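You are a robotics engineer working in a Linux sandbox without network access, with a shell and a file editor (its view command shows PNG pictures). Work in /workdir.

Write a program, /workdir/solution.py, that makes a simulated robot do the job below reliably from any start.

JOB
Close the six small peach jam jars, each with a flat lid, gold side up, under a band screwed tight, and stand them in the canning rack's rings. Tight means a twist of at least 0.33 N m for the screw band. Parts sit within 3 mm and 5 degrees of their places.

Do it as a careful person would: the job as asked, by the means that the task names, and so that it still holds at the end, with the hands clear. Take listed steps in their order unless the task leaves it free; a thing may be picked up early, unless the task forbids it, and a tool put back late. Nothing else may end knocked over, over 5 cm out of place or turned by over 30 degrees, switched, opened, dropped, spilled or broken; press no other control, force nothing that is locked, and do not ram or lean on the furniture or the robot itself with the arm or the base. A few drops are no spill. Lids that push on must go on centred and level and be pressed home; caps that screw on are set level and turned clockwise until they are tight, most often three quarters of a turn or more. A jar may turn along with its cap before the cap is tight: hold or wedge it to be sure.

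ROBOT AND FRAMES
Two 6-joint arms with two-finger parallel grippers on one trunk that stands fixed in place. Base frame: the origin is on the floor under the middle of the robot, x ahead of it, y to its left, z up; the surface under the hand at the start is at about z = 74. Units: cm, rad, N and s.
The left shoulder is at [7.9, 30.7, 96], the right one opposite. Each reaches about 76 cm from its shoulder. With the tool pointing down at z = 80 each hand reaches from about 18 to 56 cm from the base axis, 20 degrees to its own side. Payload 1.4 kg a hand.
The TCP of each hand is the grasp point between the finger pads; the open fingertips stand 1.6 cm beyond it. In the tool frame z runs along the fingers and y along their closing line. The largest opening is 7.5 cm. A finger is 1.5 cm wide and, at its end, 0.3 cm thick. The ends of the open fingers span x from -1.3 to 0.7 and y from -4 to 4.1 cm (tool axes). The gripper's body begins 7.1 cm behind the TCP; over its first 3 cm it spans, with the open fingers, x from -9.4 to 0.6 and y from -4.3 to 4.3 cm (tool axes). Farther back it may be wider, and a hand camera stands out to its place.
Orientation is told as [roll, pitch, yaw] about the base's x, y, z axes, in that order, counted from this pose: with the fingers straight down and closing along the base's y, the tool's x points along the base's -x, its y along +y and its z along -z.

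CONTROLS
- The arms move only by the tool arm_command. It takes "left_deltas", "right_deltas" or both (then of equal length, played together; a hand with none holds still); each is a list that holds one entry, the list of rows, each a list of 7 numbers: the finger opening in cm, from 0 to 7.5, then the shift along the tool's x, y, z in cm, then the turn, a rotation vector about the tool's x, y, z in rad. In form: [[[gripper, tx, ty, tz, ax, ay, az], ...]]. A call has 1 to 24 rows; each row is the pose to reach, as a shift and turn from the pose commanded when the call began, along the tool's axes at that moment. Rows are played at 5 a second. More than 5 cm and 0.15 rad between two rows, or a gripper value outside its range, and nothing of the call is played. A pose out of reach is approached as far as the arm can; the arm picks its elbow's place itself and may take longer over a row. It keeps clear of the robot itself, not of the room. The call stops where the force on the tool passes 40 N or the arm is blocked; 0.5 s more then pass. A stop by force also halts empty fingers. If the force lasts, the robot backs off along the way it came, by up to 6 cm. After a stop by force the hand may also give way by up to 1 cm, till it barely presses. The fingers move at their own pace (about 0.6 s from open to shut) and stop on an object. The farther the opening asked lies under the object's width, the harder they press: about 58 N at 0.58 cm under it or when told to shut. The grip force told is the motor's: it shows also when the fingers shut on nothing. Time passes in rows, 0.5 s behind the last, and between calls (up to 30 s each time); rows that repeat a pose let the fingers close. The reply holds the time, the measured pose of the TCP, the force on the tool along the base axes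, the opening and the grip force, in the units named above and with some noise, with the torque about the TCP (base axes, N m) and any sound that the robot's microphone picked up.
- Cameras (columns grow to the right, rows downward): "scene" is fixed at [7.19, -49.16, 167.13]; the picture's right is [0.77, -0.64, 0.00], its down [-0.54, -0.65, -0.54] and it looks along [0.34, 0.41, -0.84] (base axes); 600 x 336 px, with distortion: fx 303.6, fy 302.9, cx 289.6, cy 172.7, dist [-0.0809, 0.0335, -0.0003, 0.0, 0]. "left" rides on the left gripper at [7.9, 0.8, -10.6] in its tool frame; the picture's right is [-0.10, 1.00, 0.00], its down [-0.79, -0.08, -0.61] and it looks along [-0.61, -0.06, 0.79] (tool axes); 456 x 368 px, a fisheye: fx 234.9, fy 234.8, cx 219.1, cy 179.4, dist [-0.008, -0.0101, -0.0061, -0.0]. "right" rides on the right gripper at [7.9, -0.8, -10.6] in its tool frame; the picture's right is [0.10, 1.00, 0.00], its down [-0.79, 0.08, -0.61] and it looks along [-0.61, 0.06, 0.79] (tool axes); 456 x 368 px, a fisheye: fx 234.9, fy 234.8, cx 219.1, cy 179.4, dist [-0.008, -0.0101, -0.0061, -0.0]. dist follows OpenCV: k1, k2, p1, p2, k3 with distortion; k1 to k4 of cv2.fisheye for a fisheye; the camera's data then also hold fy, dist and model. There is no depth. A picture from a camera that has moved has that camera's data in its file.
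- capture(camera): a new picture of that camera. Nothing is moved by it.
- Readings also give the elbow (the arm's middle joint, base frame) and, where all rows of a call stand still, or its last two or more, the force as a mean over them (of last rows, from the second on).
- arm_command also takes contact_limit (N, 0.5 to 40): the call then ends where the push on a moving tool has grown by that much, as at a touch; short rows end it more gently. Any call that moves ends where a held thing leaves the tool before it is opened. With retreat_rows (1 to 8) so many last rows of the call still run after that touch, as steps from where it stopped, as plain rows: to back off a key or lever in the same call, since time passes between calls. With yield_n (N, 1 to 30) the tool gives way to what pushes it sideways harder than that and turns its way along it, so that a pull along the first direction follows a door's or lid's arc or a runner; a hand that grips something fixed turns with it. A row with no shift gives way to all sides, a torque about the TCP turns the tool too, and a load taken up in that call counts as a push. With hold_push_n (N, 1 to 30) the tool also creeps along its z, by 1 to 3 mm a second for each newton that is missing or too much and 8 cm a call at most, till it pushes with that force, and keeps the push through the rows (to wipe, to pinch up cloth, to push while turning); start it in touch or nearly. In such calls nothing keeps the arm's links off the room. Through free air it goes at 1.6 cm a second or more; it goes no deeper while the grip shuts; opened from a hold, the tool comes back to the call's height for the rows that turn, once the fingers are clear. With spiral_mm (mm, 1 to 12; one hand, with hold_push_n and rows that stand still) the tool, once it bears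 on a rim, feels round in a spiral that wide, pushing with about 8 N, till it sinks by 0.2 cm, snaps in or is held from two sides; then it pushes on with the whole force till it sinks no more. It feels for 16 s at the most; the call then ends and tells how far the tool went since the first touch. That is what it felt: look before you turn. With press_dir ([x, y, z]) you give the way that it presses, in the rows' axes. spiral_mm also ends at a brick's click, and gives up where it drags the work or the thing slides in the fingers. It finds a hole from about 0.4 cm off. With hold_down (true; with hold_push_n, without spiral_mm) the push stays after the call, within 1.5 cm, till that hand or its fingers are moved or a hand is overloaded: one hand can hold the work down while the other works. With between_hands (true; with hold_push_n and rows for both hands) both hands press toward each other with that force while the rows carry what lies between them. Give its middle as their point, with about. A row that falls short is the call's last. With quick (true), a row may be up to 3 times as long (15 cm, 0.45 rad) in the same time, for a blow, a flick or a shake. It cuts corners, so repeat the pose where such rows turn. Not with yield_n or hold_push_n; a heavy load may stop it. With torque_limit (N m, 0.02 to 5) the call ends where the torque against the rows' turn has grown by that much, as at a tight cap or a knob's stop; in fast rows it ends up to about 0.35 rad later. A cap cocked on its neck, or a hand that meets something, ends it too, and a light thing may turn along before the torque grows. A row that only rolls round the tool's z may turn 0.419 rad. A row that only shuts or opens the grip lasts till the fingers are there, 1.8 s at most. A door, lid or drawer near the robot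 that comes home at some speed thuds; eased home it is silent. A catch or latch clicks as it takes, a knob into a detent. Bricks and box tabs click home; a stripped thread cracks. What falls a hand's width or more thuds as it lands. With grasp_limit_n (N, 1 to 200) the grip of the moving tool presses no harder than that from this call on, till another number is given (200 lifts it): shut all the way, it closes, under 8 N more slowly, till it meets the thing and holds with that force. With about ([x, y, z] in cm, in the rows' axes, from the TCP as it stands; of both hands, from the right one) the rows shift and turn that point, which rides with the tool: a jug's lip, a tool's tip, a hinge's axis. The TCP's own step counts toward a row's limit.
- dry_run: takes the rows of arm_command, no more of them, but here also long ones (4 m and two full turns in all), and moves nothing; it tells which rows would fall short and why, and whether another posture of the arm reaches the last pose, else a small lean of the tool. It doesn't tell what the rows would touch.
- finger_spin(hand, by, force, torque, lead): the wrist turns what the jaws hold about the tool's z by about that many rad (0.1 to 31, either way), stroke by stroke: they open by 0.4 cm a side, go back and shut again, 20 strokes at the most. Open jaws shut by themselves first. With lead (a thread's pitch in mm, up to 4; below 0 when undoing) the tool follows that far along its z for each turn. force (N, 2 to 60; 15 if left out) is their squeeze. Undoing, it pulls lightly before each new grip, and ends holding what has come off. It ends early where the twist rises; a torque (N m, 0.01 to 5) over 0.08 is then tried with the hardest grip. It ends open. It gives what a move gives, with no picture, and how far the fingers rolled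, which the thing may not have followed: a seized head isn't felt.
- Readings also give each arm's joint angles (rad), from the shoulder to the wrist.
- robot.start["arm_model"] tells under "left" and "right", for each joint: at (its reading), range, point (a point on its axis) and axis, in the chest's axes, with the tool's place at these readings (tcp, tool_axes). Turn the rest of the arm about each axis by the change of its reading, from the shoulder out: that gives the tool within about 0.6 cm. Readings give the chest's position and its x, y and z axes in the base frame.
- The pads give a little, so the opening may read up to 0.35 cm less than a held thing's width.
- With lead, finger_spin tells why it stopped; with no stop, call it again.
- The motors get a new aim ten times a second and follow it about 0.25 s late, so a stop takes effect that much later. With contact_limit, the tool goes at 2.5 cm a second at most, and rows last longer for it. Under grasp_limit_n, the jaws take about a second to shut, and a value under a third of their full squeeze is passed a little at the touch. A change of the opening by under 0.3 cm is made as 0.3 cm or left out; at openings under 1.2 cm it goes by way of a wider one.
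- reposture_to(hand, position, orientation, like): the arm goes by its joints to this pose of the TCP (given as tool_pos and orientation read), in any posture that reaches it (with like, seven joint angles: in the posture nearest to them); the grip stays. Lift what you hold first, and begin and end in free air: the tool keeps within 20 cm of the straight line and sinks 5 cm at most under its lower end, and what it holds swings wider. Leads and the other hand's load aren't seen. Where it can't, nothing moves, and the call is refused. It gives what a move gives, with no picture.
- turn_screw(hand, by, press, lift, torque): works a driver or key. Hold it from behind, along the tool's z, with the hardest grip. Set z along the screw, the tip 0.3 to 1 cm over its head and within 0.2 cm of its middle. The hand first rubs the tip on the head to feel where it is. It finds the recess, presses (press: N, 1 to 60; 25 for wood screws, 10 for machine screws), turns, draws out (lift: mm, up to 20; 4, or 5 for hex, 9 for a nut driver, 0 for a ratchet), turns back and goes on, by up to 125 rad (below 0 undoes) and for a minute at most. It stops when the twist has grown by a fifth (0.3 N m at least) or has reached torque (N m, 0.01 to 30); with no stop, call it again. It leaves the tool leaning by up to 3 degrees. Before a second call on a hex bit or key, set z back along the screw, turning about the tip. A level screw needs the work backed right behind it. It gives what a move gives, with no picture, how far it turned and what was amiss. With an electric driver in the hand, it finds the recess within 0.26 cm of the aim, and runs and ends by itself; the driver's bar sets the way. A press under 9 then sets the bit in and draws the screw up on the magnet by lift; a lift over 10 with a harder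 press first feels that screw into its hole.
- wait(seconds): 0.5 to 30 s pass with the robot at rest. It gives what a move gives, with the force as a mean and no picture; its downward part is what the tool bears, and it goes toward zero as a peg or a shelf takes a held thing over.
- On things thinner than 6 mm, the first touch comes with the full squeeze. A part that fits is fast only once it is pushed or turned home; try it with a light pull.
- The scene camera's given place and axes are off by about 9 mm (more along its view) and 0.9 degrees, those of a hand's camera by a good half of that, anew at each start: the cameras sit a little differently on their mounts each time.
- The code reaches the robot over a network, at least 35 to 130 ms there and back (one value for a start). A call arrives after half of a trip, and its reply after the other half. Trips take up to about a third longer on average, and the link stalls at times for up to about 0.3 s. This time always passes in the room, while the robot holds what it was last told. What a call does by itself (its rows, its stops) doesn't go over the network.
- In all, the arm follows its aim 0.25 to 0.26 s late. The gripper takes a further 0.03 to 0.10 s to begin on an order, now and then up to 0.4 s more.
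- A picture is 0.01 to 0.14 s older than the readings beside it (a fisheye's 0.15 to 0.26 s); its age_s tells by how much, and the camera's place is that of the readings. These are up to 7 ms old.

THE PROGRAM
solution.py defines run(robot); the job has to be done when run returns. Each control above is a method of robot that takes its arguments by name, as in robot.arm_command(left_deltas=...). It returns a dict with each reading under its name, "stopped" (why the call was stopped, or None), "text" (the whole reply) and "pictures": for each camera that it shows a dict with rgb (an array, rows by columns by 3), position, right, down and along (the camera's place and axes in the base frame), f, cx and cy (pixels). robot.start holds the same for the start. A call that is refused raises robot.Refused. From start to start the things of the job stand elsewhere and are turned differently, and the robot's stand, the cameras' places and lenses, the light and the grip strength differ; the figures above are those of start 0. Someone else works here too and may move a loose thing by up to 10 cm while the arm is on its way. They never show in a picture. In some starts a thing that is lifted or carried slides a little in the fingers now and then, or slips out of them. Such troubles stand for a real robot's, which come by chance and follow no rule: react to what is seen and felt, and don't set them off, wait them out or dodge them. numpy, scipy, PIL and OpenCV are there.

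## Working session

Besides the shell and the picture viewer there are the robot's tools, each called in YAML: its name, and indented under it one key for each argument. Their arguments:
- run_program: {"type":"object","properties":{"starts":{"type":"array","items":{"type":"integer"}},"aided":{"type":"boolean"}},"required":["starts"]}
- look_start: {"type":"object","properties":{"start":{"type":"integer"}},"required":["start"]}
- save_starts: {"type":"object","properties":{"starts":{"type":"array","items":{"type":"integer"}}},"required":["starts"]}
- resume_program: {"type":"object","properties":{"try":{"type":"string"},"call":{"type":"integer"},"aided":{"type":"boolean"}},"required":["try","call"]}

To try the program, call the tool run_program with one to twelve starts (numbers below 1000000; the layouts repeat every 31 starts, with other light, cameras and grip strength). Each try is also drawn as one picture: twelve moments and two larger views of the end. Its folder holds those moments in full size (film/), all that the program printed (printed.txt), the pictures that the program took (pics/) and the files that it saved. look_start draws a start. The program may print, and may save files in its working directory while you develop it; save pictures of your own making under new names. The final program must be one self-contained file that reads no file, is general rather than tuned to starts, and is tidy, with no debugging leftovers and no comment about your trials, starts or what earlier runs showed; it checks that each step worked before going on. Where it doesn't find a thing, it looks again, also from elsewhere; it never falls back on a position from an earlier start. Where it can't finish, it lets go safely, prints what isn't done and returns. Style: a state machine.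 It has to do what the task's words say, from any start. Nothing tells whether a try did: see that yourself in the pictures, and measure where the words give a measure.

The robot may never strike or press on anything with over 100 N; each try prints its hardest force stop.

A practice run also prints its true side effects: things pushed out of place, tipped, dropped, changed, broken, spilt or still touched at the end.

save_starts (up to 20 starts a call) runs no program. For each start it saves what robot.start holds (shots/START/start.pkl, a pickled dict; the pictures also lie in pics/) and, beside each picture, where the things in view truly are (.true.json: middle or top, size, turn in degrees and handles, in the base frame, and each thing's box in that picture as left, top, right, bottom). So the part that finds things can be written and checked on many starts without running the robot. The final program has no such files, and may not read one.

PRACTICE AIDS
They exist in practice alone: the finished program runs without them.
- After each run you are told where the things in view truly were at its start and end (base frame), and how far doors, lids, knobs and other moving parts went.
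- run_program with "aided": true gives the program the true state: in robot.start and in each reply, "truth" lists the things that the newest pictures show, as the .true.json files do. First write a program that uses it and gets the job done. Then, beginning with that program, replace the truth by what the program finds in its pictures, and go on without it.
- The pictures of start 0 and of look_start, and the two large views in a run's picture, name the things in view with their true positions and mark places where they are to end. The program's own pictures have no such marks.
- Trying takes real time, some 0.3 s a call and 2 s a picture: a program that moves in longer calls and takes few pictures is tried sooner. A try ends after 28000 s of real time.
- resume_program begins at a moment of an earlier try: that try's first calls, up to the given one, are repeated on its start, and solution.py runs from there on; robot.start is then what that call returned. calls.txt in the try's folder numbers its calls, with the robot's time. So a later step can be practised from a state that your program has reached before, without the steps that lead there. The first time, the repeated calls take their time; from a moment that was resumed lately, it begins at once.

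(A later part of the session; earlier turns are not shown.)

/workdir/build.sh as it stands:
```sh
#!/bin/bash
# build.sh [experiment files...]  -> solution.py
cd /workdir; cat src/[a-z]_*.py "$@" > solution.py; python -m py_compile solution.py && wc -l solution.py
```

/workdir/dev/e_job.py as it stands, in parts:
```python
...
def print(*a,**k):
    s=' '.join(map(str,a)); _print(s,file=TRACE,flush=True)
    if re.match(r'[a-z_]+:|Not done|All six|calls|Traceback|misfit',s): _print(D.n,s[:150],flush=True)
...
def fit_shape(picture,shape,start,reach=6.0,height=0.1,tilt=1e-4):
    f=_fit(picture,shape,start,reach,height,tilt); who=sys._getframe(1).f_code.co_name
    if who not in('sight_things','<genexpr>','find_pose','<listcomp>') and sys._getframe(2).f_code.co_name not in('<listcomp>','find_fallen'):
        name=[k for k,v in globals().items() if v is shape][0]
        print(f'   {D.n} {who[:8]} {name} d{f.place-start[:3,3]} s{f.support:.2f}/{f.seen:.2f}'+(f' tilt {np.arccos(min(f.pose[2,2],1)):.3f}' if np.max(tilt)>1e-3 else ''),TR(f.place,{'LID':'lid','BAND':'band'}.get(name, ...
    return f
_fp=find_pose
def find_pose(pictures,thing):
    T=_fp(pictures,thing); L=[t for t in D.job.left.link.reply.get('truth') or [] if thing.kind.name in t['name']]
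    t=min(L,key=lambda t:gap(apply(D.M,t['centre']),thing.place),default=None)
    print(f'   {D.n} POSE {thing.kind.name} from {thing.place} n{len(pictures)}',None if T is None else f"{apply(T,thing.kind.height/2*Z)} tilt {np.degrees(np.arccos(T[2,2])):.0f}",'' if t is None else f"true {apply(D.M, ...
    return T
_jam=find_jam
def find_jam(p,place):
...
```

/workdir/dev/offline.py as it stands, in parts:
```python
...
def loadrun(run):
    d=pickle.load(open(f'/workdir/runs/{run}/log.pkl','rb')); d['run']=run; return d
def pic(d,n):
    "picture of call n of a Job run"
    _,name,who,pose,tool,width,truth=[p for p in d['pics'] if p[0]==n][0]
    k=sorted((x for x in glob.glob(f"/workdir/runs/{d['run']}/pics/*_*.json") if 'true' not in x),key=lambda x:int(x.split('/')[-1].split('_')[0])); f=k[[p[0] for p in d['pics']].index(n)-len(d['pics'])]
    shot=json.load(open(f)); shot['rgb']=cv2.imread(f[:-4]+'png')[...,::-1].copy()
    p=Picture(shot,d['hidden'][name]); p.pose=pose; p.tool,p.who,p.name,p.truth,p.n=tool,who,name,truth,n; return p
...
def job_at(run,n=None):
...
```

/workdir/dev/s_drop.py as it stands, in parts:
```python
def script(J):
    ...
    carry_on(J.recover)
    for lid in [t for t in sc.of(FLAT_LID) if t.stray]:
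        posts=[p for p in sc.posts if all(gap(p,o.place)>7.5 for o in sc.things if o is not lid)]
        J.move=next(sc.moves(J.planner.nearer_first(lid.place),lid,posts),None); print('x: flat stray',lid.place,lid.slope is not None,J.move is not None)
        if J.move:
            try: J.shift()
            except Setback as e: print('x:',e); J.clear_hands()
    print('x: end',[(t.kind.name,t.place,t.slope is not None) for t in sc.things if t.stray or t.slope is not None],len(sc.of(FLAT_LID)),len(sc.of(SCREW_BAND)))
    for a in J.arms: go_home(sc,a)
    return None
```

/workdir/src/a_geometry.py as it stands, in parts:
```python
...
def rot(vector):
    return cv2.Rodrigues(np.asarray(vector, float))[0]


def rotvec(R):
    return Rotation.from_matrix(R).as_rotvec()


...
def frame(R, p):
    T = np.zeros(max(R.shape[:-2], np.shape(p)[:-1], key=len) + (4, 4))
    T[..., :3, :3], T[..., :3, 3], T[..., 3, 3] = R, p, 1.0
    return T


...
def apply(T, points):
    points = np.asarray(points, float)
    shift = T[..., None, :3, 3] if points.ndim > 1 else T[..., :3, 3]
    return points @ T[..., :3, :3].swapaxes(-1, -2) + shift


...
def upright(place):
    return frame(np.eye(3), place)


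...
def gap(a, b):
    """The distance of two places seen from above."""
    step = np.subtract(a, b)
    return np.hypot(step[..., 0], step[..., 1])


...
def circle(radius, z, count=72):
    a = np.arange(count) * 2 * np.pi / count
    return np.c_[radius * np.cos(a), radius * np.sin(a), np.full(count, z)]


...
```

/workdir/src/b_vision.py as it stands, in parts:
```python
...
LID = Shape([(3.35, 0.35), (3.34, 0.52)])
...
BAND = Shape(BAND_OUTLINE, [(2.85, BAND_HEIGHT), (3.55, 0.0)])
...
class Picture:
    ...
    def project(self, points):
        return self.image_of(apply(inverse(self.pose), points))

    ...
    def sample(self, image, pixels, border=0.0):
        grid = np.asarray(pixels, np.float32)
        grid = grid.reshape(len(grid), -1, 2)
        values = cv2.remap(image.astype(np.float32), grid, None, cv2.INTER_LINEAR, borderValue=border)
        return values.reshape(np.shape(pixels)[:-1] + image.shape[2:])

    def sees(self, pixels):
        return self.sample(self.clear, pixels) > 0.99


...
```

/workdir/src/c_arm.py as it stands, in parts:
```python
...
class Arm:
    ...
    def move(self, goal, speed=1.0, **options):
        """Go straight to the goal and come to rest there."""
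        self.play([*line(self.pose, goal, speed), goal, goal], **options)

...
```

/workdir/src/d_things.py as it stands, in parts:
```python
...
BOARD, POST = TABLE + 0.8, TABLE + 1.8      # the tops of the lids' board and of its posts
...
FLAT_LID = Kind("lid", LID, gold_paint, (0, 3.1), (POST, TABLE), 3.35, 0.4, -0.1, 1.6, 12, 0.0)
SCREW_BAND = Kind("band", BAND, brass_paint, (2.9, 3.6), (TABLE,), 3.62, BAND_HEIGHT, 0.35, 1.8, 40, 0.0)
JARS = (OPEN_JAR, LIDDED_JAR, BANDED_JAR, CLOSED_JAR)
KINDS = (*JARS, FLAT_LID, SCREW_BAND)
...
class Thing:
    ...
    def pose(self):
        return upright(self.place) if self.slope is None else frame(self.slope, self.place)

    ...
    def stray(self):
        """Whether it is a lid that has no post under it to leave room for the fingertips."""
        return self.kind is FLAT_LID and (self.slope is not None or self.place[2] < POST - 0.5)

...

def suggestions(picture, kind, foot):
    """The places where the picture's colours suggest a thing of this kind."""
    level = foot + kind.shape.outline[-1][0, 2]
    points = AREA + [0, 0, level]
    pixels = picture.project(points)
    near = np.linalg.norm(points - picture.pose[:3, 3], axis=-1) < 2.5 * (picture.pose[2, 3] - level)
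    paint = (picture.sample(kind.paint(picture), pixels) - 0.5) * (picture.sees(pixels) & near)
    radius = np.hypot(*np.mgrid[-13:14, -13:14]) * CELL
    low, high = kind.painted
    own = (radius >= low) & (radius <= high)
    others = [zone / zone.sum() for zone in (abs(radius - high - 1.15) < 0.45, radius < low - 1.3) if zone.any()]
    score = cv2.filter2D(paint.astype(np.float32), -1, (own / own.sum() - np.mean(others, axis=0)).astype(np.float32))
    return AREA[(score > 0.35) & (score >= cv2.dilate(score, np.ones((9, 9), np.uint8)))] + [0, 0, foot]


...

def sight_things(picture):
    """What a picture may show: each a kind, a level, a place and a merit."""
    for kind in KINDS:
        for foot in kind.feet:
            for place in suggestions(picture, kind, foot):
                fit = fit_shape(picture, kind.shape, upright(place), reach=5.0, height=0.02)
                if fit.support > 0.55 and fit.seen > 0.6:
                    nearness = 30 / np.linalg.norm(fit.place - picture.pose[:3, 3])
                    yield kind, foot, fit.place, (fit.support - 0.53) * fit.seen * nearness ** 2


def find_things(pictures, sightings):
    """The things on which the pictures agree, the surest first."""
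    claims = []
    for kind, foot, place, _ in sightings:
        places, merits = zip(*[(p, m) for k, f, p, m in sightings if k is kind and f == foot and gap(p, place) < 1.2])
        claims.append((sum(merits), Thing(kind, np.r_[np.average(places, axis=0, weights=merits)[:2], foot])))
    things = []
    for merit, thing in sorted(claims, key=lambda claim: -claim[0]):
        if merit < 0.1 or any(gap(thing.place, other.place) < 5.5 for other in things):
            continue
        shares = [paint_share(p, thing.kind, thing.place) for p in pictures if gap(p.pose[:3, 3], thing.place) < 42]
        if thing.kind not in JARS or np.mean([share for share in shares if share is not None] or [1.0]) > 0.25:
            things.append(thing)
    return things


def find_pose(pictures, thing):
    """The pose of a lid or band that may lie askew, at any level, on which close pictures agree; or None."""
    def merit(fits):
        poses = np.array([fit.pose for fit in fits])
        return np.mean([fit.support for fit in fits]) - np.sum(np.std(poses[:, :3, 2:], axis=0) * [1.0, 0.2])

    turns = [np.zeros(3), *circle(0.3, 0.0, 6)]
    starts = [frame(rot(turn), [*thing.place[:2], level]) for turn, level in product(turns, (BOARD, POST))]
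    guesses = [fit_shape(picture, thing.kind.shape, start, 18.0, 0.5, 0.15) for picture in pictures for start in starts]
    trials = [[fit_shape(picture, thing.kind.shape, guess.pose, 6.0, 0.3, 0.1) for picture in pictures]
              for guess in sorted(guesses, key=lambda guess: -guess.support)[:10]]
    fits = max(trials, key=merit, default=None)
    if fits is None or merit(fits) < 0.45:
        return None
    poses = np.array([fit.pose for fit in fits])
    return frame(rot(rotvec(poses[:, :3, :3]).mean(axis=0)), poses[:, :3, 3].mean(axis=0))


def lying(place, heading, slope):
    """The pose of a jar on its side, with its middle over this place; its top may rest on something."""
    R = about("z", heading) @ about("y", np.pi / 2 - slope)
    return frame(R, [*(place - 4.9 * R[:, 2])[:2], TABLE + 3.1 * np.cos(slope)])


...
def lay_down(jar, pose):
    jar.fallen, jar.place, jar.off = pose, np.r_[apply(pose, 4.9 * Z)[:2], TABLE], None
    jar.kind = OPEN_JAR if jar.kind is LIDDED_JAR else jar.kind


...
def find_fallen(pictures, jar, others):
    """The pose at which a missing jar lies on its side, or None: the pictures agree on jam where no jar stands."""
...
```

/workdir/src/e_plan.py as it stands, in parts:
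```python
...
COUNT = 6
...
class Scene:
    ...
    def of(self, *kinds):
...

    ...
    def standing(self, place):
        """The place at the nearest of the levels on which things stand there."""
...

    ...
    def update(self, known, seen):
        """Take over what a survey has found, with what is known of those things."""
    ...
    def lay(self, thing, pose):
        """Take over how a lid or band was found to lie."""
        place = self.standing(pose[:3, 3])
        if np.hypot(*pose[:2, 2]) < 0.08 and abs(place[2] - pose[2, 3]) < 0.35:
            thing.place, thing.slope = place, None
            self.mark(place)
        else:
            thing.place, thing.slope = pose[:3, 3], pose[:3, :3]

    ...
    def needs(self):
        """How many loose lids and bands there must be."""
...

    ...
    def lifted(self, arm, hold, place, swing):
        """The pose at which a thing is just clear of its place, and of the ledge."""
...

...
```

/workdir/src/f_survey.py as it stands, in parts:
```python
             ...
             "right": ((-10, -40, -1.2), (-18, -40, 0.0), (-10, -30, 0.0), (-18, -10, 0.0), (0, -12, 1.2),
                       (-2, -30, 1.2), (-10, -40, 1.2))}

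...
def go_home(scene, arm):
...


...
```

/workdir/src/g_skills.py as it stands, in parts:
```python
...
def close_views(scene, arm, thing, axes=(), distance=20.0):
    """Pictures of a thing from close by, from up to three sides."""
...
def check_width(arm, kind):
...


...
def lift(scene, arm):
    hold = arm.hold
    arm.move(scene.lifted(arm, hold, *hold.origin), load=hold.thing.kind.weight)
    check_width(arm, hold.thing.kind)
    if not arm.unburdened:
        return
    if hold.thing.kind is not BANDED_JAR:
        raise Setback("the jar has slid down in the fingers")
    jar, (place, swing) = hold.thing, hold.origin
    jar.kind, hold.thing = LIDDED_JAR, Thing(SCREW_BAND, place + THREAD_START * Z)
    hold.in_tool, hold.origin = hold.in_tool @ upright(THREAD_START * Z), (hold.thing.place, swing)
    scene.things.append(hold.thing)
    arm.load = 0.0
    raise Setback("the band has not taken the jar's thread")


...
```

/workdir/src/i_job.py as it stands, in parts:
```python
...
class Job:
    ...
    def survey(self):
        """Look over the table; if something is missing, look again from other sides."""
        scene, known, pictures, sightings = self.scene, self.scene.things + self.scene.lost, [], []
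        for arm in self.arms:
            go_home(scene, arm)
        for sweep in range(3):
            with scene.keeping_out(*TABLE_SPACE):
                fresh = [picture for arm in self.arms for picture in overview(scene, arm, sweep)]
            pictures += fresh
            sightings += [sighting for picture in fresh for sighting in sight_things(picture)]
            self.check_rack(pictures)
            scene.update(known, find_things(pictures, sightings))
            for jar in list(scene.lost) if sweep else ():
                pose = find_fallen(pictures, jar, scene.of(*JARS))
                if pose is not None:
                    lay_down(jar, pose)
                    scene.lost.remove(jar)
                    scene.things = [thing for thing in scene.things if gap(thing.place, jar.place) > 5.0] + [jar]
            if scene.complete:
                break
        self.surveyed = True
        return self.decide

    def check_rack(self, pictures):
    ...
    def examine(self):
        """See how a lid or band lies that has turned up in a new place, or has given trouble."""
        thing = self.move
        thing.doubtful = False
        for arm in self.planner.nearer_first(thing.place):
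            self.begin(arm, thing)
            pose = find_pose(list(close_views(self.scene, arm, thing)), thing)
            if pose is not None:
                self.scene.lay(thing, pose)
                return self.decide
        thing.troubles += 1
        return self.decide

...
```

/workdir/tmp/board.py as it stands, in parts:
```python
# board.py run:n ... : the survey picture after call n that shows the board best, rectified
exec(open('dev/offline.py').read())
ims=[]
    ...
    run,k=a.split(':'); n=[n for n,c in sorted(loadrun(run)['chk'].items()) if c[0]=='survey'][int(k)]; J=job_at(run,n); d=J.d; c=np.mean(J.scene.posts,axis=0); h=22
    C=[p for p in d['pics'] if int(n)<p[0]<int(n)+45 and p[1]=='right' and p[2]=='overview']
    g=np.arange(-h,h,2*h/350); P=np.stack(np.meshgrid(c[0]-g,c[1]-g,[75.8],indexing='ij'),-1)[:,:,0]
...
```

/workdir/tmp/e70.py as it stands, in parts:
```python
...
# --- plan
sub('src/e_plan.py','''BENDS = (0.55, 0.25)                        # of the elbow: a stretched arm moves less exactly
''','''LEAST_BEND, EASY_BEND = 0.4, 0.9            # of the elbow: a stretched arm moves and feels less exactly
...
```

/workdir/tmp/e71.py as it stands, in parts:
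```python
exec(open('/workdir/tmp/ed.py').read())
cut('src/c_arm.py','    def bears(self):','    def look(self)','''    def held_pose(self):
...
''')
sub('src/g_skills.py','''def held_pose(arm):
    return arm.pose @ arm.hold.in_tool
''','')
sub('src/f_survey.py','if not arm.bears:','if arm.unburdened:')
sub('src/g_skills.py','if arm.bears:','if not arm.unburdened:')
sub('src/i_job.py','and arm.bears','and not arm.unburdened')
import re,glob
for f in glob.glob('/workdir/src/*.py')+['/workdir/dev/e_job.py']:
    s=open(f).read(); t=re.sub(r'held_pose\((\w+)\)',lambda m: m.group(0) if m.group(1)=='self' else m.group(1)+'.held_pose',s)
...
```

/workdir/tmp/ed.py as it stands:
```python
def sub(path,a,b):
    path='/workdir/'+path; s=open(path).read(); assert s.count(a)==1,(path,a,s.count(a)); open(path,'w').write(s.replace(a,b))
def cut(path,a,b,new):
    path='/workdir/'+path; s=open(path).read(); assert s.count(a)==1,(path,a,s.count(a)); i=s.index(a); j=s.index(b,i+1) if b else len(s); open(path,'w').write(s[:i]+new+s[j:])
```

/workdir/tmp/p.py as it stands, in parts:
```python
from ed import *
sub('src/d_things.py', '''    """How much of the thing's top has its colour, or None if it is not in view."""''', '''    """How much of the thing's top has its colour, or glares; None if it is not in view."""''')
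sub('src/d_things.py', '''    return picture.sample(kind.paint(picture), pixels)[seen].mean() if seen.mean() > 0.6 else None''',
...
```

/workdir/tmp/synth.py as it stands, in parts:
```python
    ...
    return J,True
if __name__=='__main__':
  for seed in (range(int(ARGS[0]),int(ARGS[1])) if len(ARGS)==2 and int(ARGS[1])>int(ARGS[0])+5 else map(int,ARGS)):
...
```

```bash
cd /workdir; python3 - <<'E'
exec(open('tmp/ed.py').read())
sub('src/g_skills.py',"""    hold = arm.hold
    arm.move(scene.lifted(arm, hold, *hold.origin), load=hold.thing.kind.weight)
    check_width(arm, hold.thing.kind)
""","""    hold, goal = arm.hold, scene.lifted(arm, arm.hold, *arm.hold.origin)
    for _ in range(3):
        arm.move(goal, load=hold.thing.kind.weight)
        if arm.pose[2, 3] > goal[2, 3] - 1.0:
            break
    check_width(arm, hold.thing.kind)
""")
E
cat > tmp/stray.py <<'E'
# stray.py run.. : what the survey finds of the lids and bands, against the truth
exec(open('dev/offline.py').read())
def survey_data(run,k=1):
    d=loadrun(run); ns=sorted(d['chk']); n=[n for n in ns if d['chk'][n][0]=='survey'][k]; end=min([m for m in ns if m>n]+[9999]); J=job_at(run,n)
    ps=[pic(d,p[0]) for p in d['pics'] if n<p[0]<=end and p[2]=='overview']; T={}
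    for p in ps:
        for t in p.truth:
            if 'lid' in t['name'] or 'band' in t['name']: T[t['name'].split()[-1],*t['centre']]=(t['name'].split()[-1],apply(d['M'],t['centre']),t['tilt'])
    return J,ps,list(T.values())
def report(run,things,T):
    th=[t for t in things if t.kind not in JARS]; left=list(T); out=[]
    for t in th:
        m=min([x for x in left if x[0]==t.kind.name],key=lambda x:gap(x[1],t.place),default=None)
        if m is not None and gap(m[1],t.place)<2.2: left=[x for x in left if x is not m]
        else: out.append(f'FALSE {t.kind.name} {t.place}')
    print(run,len(th),out,['MISS %s %s t%d'%m for m in left])
if __name__=='__main__':
  for run in sys.argv[1:]:
    J,ps,T=survey_data(run); report(run,find_things(ps,[s for p in ps for s in sight_things(p)]),T)
E
nproc; for s in 0 1 2 5 8 12 75 80; do python3 tmp/stray.py 053_start$s & done; wait
```

```text
2
053_start5 12 ['FALSE band [53.95 61.69 74.  ]', 'FALSE band [34.79 39.38 74.  ]', 'FALSE band [38.2  -5.96 74.  ]'] []
053_start75 12 ['FALSE band [21.58 49.84 74.  ]', 'FALSE band [30.43 66.75 74.  ]', 'FALSE lid [ 60.71 -18.09  74.  ]'] []
053_start80 9 ['FALSE band [23.57 24.13 74.  ]', 'FALSE band [22.03 65.16 74.  ]'] ['MISS lid [ 36.18 -25.25  75.9 ] t19', 'MISS lid [ 46.18 -36.64  75.  ] t17']
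053_start0 10 ['FALSE band [33.7  12.45 74.  ]', 'FALSE band [30.59 56.8  74.  ]'] ['MISS lid [ 51.66 -40.95  76.2 ] t17']
053_start12 10 ['FALSE band [28.91 43.27 74.  ]', 'FALSE band [ 38.49 -50.95  74.  ]', 'FALSE band [30.4   8.86 74.  ]'] ['MISS lid [ 52.18 -33.21  75.7 ] t16', 'MISS band [ 54.65 -29.98  76.3 ] t12']
053_start8 11 ['FALSE band [38.07 43.33 74.  ]', 'FALSE band [ 37.09 -43.41  74.  ]', 'FALSE band [39.9  59.67 74.  ]'] ['MISS band [ 53.2  -18.66  76.4 ] t14']
053_start2 11 ['FALSE band [33.85 42.59 74.  ]', 'FALSE band [30.32 53.5  74.  ]', 'FALSE band [ 68.47 -34.06  74.  ]'] ['MISS band [ 44.05 -23.1   77.  ] t0']
053_start1 11 ['FALSE band [42.56 48.48 74.  ]', 'FALSE band [37.98 65.82 74.  ]'] []
```

```bash
cd /workdir; cat > tmp/stray2.py <<'E'
exec(open('tmp/stray.py').read().split("if __name__")[0])
import dataclasses
GB=dataclasses.replace(SCREW_BAND,paint=gold_paint)
for s,c in ((0,(48.8,-45)),(1,(43.7,3.1)),(2,(44.05,-23.1)),(8,(53.2,-18.7)),(12,(54.65,-30)),(75,(59.6,-17.2)),(80,(33.6,-18.4))):
    J,ps,T=survey_data(f'053_start{s}'); c=np.array([*c,76.]); ps=[p for p in ps if p.sees(p.project(c+circle(3.6,0.7,8))).mean()>0.8 and gap(p.pose[:3,3],c)<35]
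    out=[]
    for K in (SCREW_BAND,GB):
        F=[]
        for p in ps:
            for pl in suggestions(p,K,POST):
                if gap(pl,c)<4: F.append((fit_shape(p,BAND,upright(pl),5.0,0.02).support,fit_shape(p,BAND,upright(pl),7.0,0.5,0.15)))
        out.append(f"{len(F)} up{sum(a>.55 for a,f in F)} free{sum(f.support>.55 for a,f in F)}")
    B=[max((fit_shape(p,BAND,upright(c+o),7.0,0.5,0.15) for o in [np.zeros(3),*circle(1.8,0,6)]),key=lambda f:f.support) for p in ps]
    print(s,len(ps),out,np.sort([f.support for f in B])[::-1][:6],np.median([f.place for f in B if f.support>.55] or [c*0],axis=0))
E
python3 tmp/stray2.py
```

```text
0 9 ['9 up1 free2', '9 up1 free2'] [0.79 0.77 0.53 0.5  0.47 0.46] [ 48.8  -44.6   75.26]
1 16 ['16 up5 free11', '7 up2 free3'] [0.84 0.83 0.83 0.81 0.8  0.76] [43.53  3.44 75.91]
2 14 ['0 up0 free0', '14 up14 free14'] [0.88 0.84 0.81 0.81 0.81 0.79] [ 43.85 -23.25  75.98]
8 11 ['0 up0 free0', '11 up3 free10'] [0.83 0.81 0.81 0.75 0.73 0.72] [ 53.39 -18.87  75.69]
12 11 ['0 up0 free0', '12 up1 free6'] [0.76 0.69 0.66 0.66 0.62 0.62] [ 54.8  -29.97  75.59]
75 2 ['2 up0 free0', '1 up0 free0'] [0.5  0.41] [0. 0. 0.]
80 17 ['1 up0 free0', '16 up14 free16'] [0.89 0.87 0.86 0.85 0.83 0.82] [ 33.61 -18.01  76.01]
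```

```bash
cd /workdir; grep -n "^from\|^import" src/a_geometry.py; python3 - <<'E'
exec(open('tmp/ed.py').read())
D='src/d_things.py'; J='src/i_job.py'
sub(D,'''def suggestions(picture, kind, foot):
    """The places where the picture's colours suggest a thing of this kind."""''','''def suggestions(picture, kind, foot, paint):
    """The places where the picture's colours suggest a thing of this kind."""''')
sub(D,"""    paint = (picture.sample(kind.paint(picture), pixels) - 0.5) * (picture.sees(pixels) & near)
""","""    marks = (picture.sample(paint(picture), pixels) - 0.5) * (picture.sees(pixels) & near)
""")
sub(D,"cv2.filter2D(paint.astype(np.float32), -1,","cv2.filter2D(marks.astype(np.float32), -1,")
cut(D,"def sight_things(picture):","def find_things(",'''def sightings_of(picture, kind, foot, paint, **freedom):
    """Where a picture may show this kind of thing: each sighting is the kind, a level, a place and a merit."""
    for place in suggestions(picture, kind, foot, paint):
        fit = fit_shape(picture, kind.shape, upright(place), **freedom)
        if fit.support > 0.55 and fit.seen > 0.6:
            nearness = 30 / np.linalg.norm(fit.place - picture.pose[:3, 3])
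            yield kind, foot, fit.place, (fit.support - 0.53) * fit.seen * nearness ** 2


def sight_things(picture):
    return [sighting for kind in KINDS for foot in kind.feet
            for sighting in sightings_of(picture, kind, foot, kind.paint, reach=5.0, height=0.02)]


''')
sub(D,"def find_things(pictures, sightings):","def find_things(pictures, sightings, least=0.1):")
sub(D,"if merit < 0.1 or any(","if merit < least or any(")
cut(D,"def find_pose(pictures, thing):","def lying(",'''def find_strays(pictures, kind, others):
    """Lids or bands that a survey has missed, since they lie askew or on top of others."""
    def is_new(place):
        return place[2] < POST + 2.0 and all(gap(place, o.place) > (6.0 if o.kind in JARS else 2.4) for o in others)

    sightings = [sighting for picture, paint in product(pictures, {kind.paint, gold_paint})
                 for sighting in sightings_of(picture, kind, POST, paint, reach=7.0, height=0.5, tilt=0.15)]
    strays = find_things(pictures, [sighting for sighting in sightings if is_new(sighting[2])], least=0.2)
    return [Thing(kind, stray.place, doubtful=True) for stray in strays]


def find_pose(pictures, kind, place):
    """How well close pictures agree on a lid or band near this place, at any level and slope, and its pose."""
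    def agreement(fits):
        poses = np.array([fit.pose for fit in fits])
        merit = np.mean([fit.support for fit in fits]) - np.sum(np.std(poses[:, :3, 2:], axis=0) * [1.0, 0.2])
        return merit, frame(rot(rotvec(poses[:, :3, :3]).mean(axis=0)), poses[:, :3, 3].mean(axis=0))

    turns = [np.zeros(3), *circle(0.3, 0.0, 6)]
    starts = [frame(rot(turn), [*place[:2], level]) for turn, level in product(turns, (BOARD, POST))]
    guesses = [fit_shape(picture, kind.shape, start, 18.0, 0.5, 0.15) for picture, start in product(pictures, starts)]
    trials = [agreement([fit_shape(picture, kind.shape, guess.pose, 6.0, 0.3, 0.1) for picture in pictures])
              for guess in sorted(guesses, key=lambda guess: -guess.support)[:10]]
    return max(trials, key=lambda trial: trial[0], default=(0.0, None))


''')
sub(J,"""            pose = find_pose(list(close_views(self.scene, arm, thing)), thing)
            if pose is not None:
                self.scene.lay(thing, pose)
""","""            pictures = list(close_views(self.scene, arm, thing))
            findings = [(*find_pose(pictures, kind, thing.place), kind) for kind in (FLAT_LID, SCREW_BAND)]
            merit, pose, kind = max(findings, key=lambda finding: finding[0] + 0.1 * (finding[2] is thing.kind))
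            if merit > 0.4:
                thing.kind = kind
                self.scene.lay(thing, pose)
""")
sub(J,"""            for jar in list(scene.lost) if sweep else ():
                pose = find_fallen(pictures, jar, scene.of(*JARS))
                if pose is not None:
                    lay_down(jar, pose)
                    scene.lost.remove(jar)
                    scene.things = [thing for thing in scene.things if gap(thing.place, jar.place) > 5.0] + [jar]
            if scene.complete:
                break
        self.surveyed = True
        return self.decide
""","""            if sweep:
                self.seek_missing(pictures)
            if scene.complete:
                break
        self.surveyed = True
        return self.decide

    def seek_missing(self, pictures):
        \"\"\"Look in the survey's pictures for jars that have fallen over and for lids and bands that lie askew.\"\"\"
        scene = self.scene
        for jar in list(scene.lost):
            pose = find_fallen(pictures, jar, scene.of(*JARS))
            if pose is not None:
                lay_down(jar, pose)
                scene.lost.remove(jar)
                scene.things = [thing for thing in scene.things if gap(thing.place, jar.place) > 5.0] + [jar]
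        for kind, count in scene.needs().items():
            if len(scene.of(kind)) < count and len(scene.of(*JARS)) == COUNT:
                scene.things += find_strays(pictures, kind, scene.things)[:count - len(scene.of(kind))]
""")
cut('dev/e_job.py',"def find_pose(pictures,thing):","_jam=find_jam",'''def find_pose(pictures,kind,place):
    m,T=_fp(pictures,kind,place); L=[t for t in D.job.left.link.reply.get('truth') or [] if kind.name in t['name']]
    t=min(L,key=lambda t:gap(apply(D.M,t['centre']),place),default=None)
    if m>0.3: print(f'   {D.n} POSE {kind.name} from {place} n{len(pictures)} m{m:.2f}',f"{apply(T,kind.height/2*Z)} tilt {np.degrees(np.arccos(T[2,2])):.0f}",'' if t is None or gap(apply(D.M,t['centre']),place)>3 else f"true {apply(D.M,t['centre'])} {t['tilt']}")
    return m,T
''')
sub('dev/e_job.py',"who not in('sight_things',","who not in('sightings_of',")
E
cat > tmp/stray3.py <<'E'
exec(open('tmp/stray.py').read().split("if __name__")[0])
for s in sys.argv[1:]:
    J,ps,T=survey_data(f'053_start{s}'); sc=J.scene; known=sc.things+sc.lost
    sc.update(known,find_things(ps,[x for p in ps for x in sight_things(p)])); t=time.time()
    print(s,len(sc.of(FLAT_LID)),len(sc.of(SCREW_BAND)),[(k.name,[x.place[:2] for x in find_strays(ps,k,sc.things)]) for k in (FLAT_LID,SCREW_BAND)],'%.0fs'%(time.time()-t))
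    d=J.d; ns=sorted(d['chk'])
    for n,m in zip(ns,ns[1:]+[9999]):
        if d['chk'][n][0]=='examine':
            K=job_at(d['run'],n); P=[pic(d,p[0]) for p in d['pics'] if n<p[0]<=m and p[2]=='close_views'][:3]
            print('   ',K.move.kind.name,['%.2f'%find_pose(P,k,K.move.place)[0] for k in (FLAT_LID,SCREW_BAND)],end='')
    print()
E
sed -i 's/^    J.state,b=d\[.chk.\]\[n\]; J.n=n/    J.state,b=d["chk"][n]; J.n=n/' dev/offline.py; python3 tmp/stray3.py 0 1 2 5 > tmp/o1 2>&1 & python3 tmp/stray3.py 8 12 75 80 > tmp/o2 2>&1; wait; cat tmp/o1 tmp/o2 | sed "s/array//g; s/'//g" | cut -c1-220
```

```text
8:import time
9:from contextlib import contextmanager, suppress
10:from dataclasses import dataclass
11:from itertools import product
13:import cv2
14:import numpy as np
15:from scipy.ndimage import gaussian_filter, gaussian_filter1d, grey_erosion
16:from scipy.optimize import least_squares
17:from scipy.spatial import cKDTree
18:from scipy.spatial.transform import Rotation
0 5 5 [(lid, [([ 52.52, -40.91])]), (band, [([ 48.84, -44.6 ]), ([31.98, -3.43])])] 8s
    lid [0.83, 0.33]    lid [0.54, 0.36]
1 6 5 [(lid, [([ 69.43, -13.55])]), (band, [([43.54,  3.56]), ([42.39, 45.18])])] 8s
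    lid [0.95, 0.21]    lid [0.72, 0.29]
2 6 5 [(lid, []), (band, [([ 43.87, -23.26])])] 12s
    lid [0.81, 0.32]    lid [0.81, 0.39]
5 6 6 [(lid, []), (band, [])] 5s
    lid [0.74, 0.37]    lid [0.57, 0.26]    band [0.62, 0.86]
8 6 5 [(lid, []), (band, [([ 53.52, -18.82])])] 8s
    lid [0.78, 0.30]    lid [0.87, 0.33]
12 5 5 [(lid, [([ 52.12, -33.27])]), (band, [([ 54.67, -30.13])])] 8s
    lid [0.76, 0.24]
75 6 5 [(lid, [([ 58.2 , -17.35]), ([ 28.58, -23.47])]), (band, [])] 6s
    lid [0.89, 0.30]    lid [0.84, 0.40]    lid [0.75, 0.34]    lid [0.83, 0.38]    lid [0.66, 0.87]
80 4 5 [(lid, []), (band, [([ 33.63, -18.01])])] 10s
    lid [0.86, 0.31]    lid [0.89, 0.29]
```

```bash
cd /workdir; cat > tmp/stray4.py <<'E'
exec(open('tmp/stray.py').read().split("if __name__")[0])
J,ps,T=survey_data('053_start80'); print(J.scene.rack[:3,3])
for p in ps:
    if p.name=='right':
        o=[]
        for c in (np.array([46.18,-36.64,74.8]),np.array([36.18,-25.25,75.7]),np.array([36.4,-33.3,75.8])):
            f=max((fit_shape(p,LID,upright(c+d),7.0,0.5,0.15) for d in [0*Z,*circle(1,0,4)]),key=lambda f:f.support)
            o.append(f"{f.support:.2f}/{f.seen:.2f} sug{sum(gap(x,c)<2.5 for x in suggestions(p,FLAT_LID,POST,gold_paint))}")
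        print(p.n,p.pose[:3,3].round(),o)
E
python3 tmp/stray4.py
```

```text
[40.91 13.31 74.72]
119 [ 29. -36. 109.] ['0.62/1.00 sug1', '0.53/1.00 sug1', '0.32/1.00 sug0']
121 [ 23. -21. 109.] ['0.57/1.00 sug1', '0.47/1.00 sug1', '0.33/1.00 sug0']
123 [ 20.  -7. 108.] ['0.00/0.00 sug0', '0.00/0.00 sug0', '0.00/0.00 sug0']
125 [ 28.   2. 108.] ['0.57/1.00 sug0', '0.55/1.00 sug1', '0.42/1.00 sug0']
127 [ 30. -11. 108.] ['0.58/0.63 sug0', '0.51/0.92 sug1', '0.45/0.57 sug0']
129 [ 26. -18. 109.] ['0.56/1.00 sug1', '0.47/1.00 sug1', '0.32/1.00 sug0']
154 [ 26. -19. 109.] ['0.47/1.00 sug1', '0.65/1.00 sug1', '0.33/1.00 sug0']
156 [ 23. -20. 109.] ['0.53/1.00 sug1', '0.56/1.00 sug1', '0.36/1.00 sug0']
158 [ 22. -13. 109.] ['0.82/0.29 sug0', '0.62/0.78 sug1', '0.41/0.49 sug0']
160 [ 16.  -0. 108.] ['0.47/1.00 sug1', '0.58/1.00 sug0', '0.37/1.00 sug0']
162 [ 40. -11. 108.] ['0.00/0.00 sug0', '0.00/0.00 sug0', '0.00/0.00 sug0']
164 [ 40. -26. 109.] ['0.00/0.00 sug0', '0.52/1.00 sug1', '0.00/0.00 sug0']
166 [ 29. -36. 109.] ['0.63/1.00 sug1', '0.62/1.00 sug1', '0.38/1.00 sug0']
190 [ 22. -28. 109.] ['0.46/0.49 sug1', '0.55/1.00 sug1', '0.32/0.97 sug0']
192 [ 25. -34. 109.] ['0.65/1.00 sug1', '0.54/0.90 sug1', '0.29/1.00 sug0']
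194 [ 29. -26. 109.] ['0.47/0.22 sug0', '0.57/1.00 sug1', '0.00/0.23 sug0']
196 [ 29.  -8. 108.] ['0.00/0.00 sug0', '0.00/0.00 sug0', '0.00/0.00 sug0']
198 [ 30.  -8. 107.] ['0.00/0.00 sug0', '0.00/0.00 sug0', '0.00/0.00 sug0']
200 [ 28. -21. 108.] ['0.55/1.00 sug1', '0.59/1.00 sug1', '0.36/1.00 sug0']
202 [ 22. -28. 109.] ['0.51/0.49 sug1', '0.55/1.00 sug1', '0.32/0.92 sug0']
```

```bash
cd /workdir; python3 - <<'E'
exec(open('tmp/ed.py').read())
D='src/d_things.py'
sub(D,"def sightings_of(picture, kind, foot, paint, **freedom):","def sightings_of(picture, kind, foot, paint, least, **freedom):")
sub(D,"if fit.support > 0.55 and fit.seen > 0.6:\n            nearness","if fit.support > least and fit.seen > 0.6:\n            nearness")
sub(D,"(fit.support - 0.53) * fit.seen","(fit.support - least + 0.02) * fit.seen")
sub(D,"kind.paint, reach=5.0, height=0.02)","kind.paint, 0.55, reach=5.0, height=0.02)")
sub(D,"paint, reach=7.0, height=0.5, tilt=0.15)","paint, 0.45, reach=7.0, height=0.5, tilt=0.15)")
sub('src/f_survey.py',"(-2, -30, 1.2), (-10, -40, 1.2))}","(-2, -30, 1.2), (6, -42, 0.0), (-10, -40, 1.2))}")
E
sed -i '/^    d=J.d; ns=/,$d' tmp/stray3.py; python3 tmp/stray3.py 0 1 2 5 > tmp/o1 2>&1 & python3 tmp/stray3.py 8 12 75 80 > tmp/o2 2>&1; wait; cat tmp/o1 tmp/o2 | sed "s/array//g; s/'//g" | cut -c1-220
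```

```text
0 5 5 [(lid, [([ 52.36, -40.93])]), (band, [([ 48.79, -44.58]), ([32.03, -3.41]), ([34.26, 14.91])])] 8s
1 6 5 [(lid, [([ 69.44, -13.54])]), (band, [([43.5 ,  3.38]), ([42.42, 45.19])])] 7s
2 6 5 [(lid, [([ 44.27, -25.15])]), (band, [([ 43.88, -23.26]), ([32.47, -2.95]), ([29.31, 29.44])])] 7s
5 6 6 [(lid, []), (band, [([32.18, -4.68])])] 3s
8 6 5 [(lid, [([ 54.08, -10.54])]), (band, [([ 53.46, -18.79]), ([ 37.03, -40.44])])] 7s
12 5 5 [(lid, [([ 52.12, -33.29])]), (band, [([ 54.48, -30.12])])] 7s
75 6 5 [(lid, [([ 28.56, -23.43]), ([ 58.21, -17.35]), ([ 25.22, -12.73])]), (band, [([ 25.95, -13.43]), ([31.59, 35.38]), ([21.99, 45.8 ])])] 6s
80 4 5 [(lid, [([ 36.44, -25.41]), ([ 45.54, -35.81])]), (band, [([ 33.62, -18.01]), ([20.73,  4.63])])] 8s
```

```bash
cd /workdir; python3 - <<'E'
exec(open('tmp/ed.py').read())
P='src/e_plan.py'
sub(P,'''        """Take over how a lid or band was found to lie."""
        place = self.standing(pose[:3, 3])
        if np.hypot(''','''        """Take over how a lid or band was found to lie; it may turn out to be one that is known."""
        place = self.standing(pose[:3, 3])
        if any(other is not thing and np.linalg.norm(other.place - pose[:3, 3]) < 0.8 for other in self.of(thing.kind)):
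            self.things.remove(thing)
        elif np.hypot(''')
sub('dev/s_drop.py',"    for a in J.arms: go_home(sc,a)\n","    for t in sc.things: t.troubles=0\n    J.survey(); print('x: after',sc.complete,[(t.kind.name,t.place) for t in sc.things if t.doubtful])\n")
E
echo '{"cache":true,"extra":true,"max_calls":700,"max_setbacks":6,"script":"s_drop.py","v":{"lids":1,"bands":1,"seed":1}}' > dev/cfg.json
./build.sh dev/e_job.py; timeout 500 python3 tmp/fake.py 0 1 2>&1 | cut -c1-100 | sort | uniq -c | head -12
```

```text
2602 solution.py
      1 0 calls 916 9s
      1 1 calls 948 9s
      2 All six jars are closed tight and stand in the rack.
```

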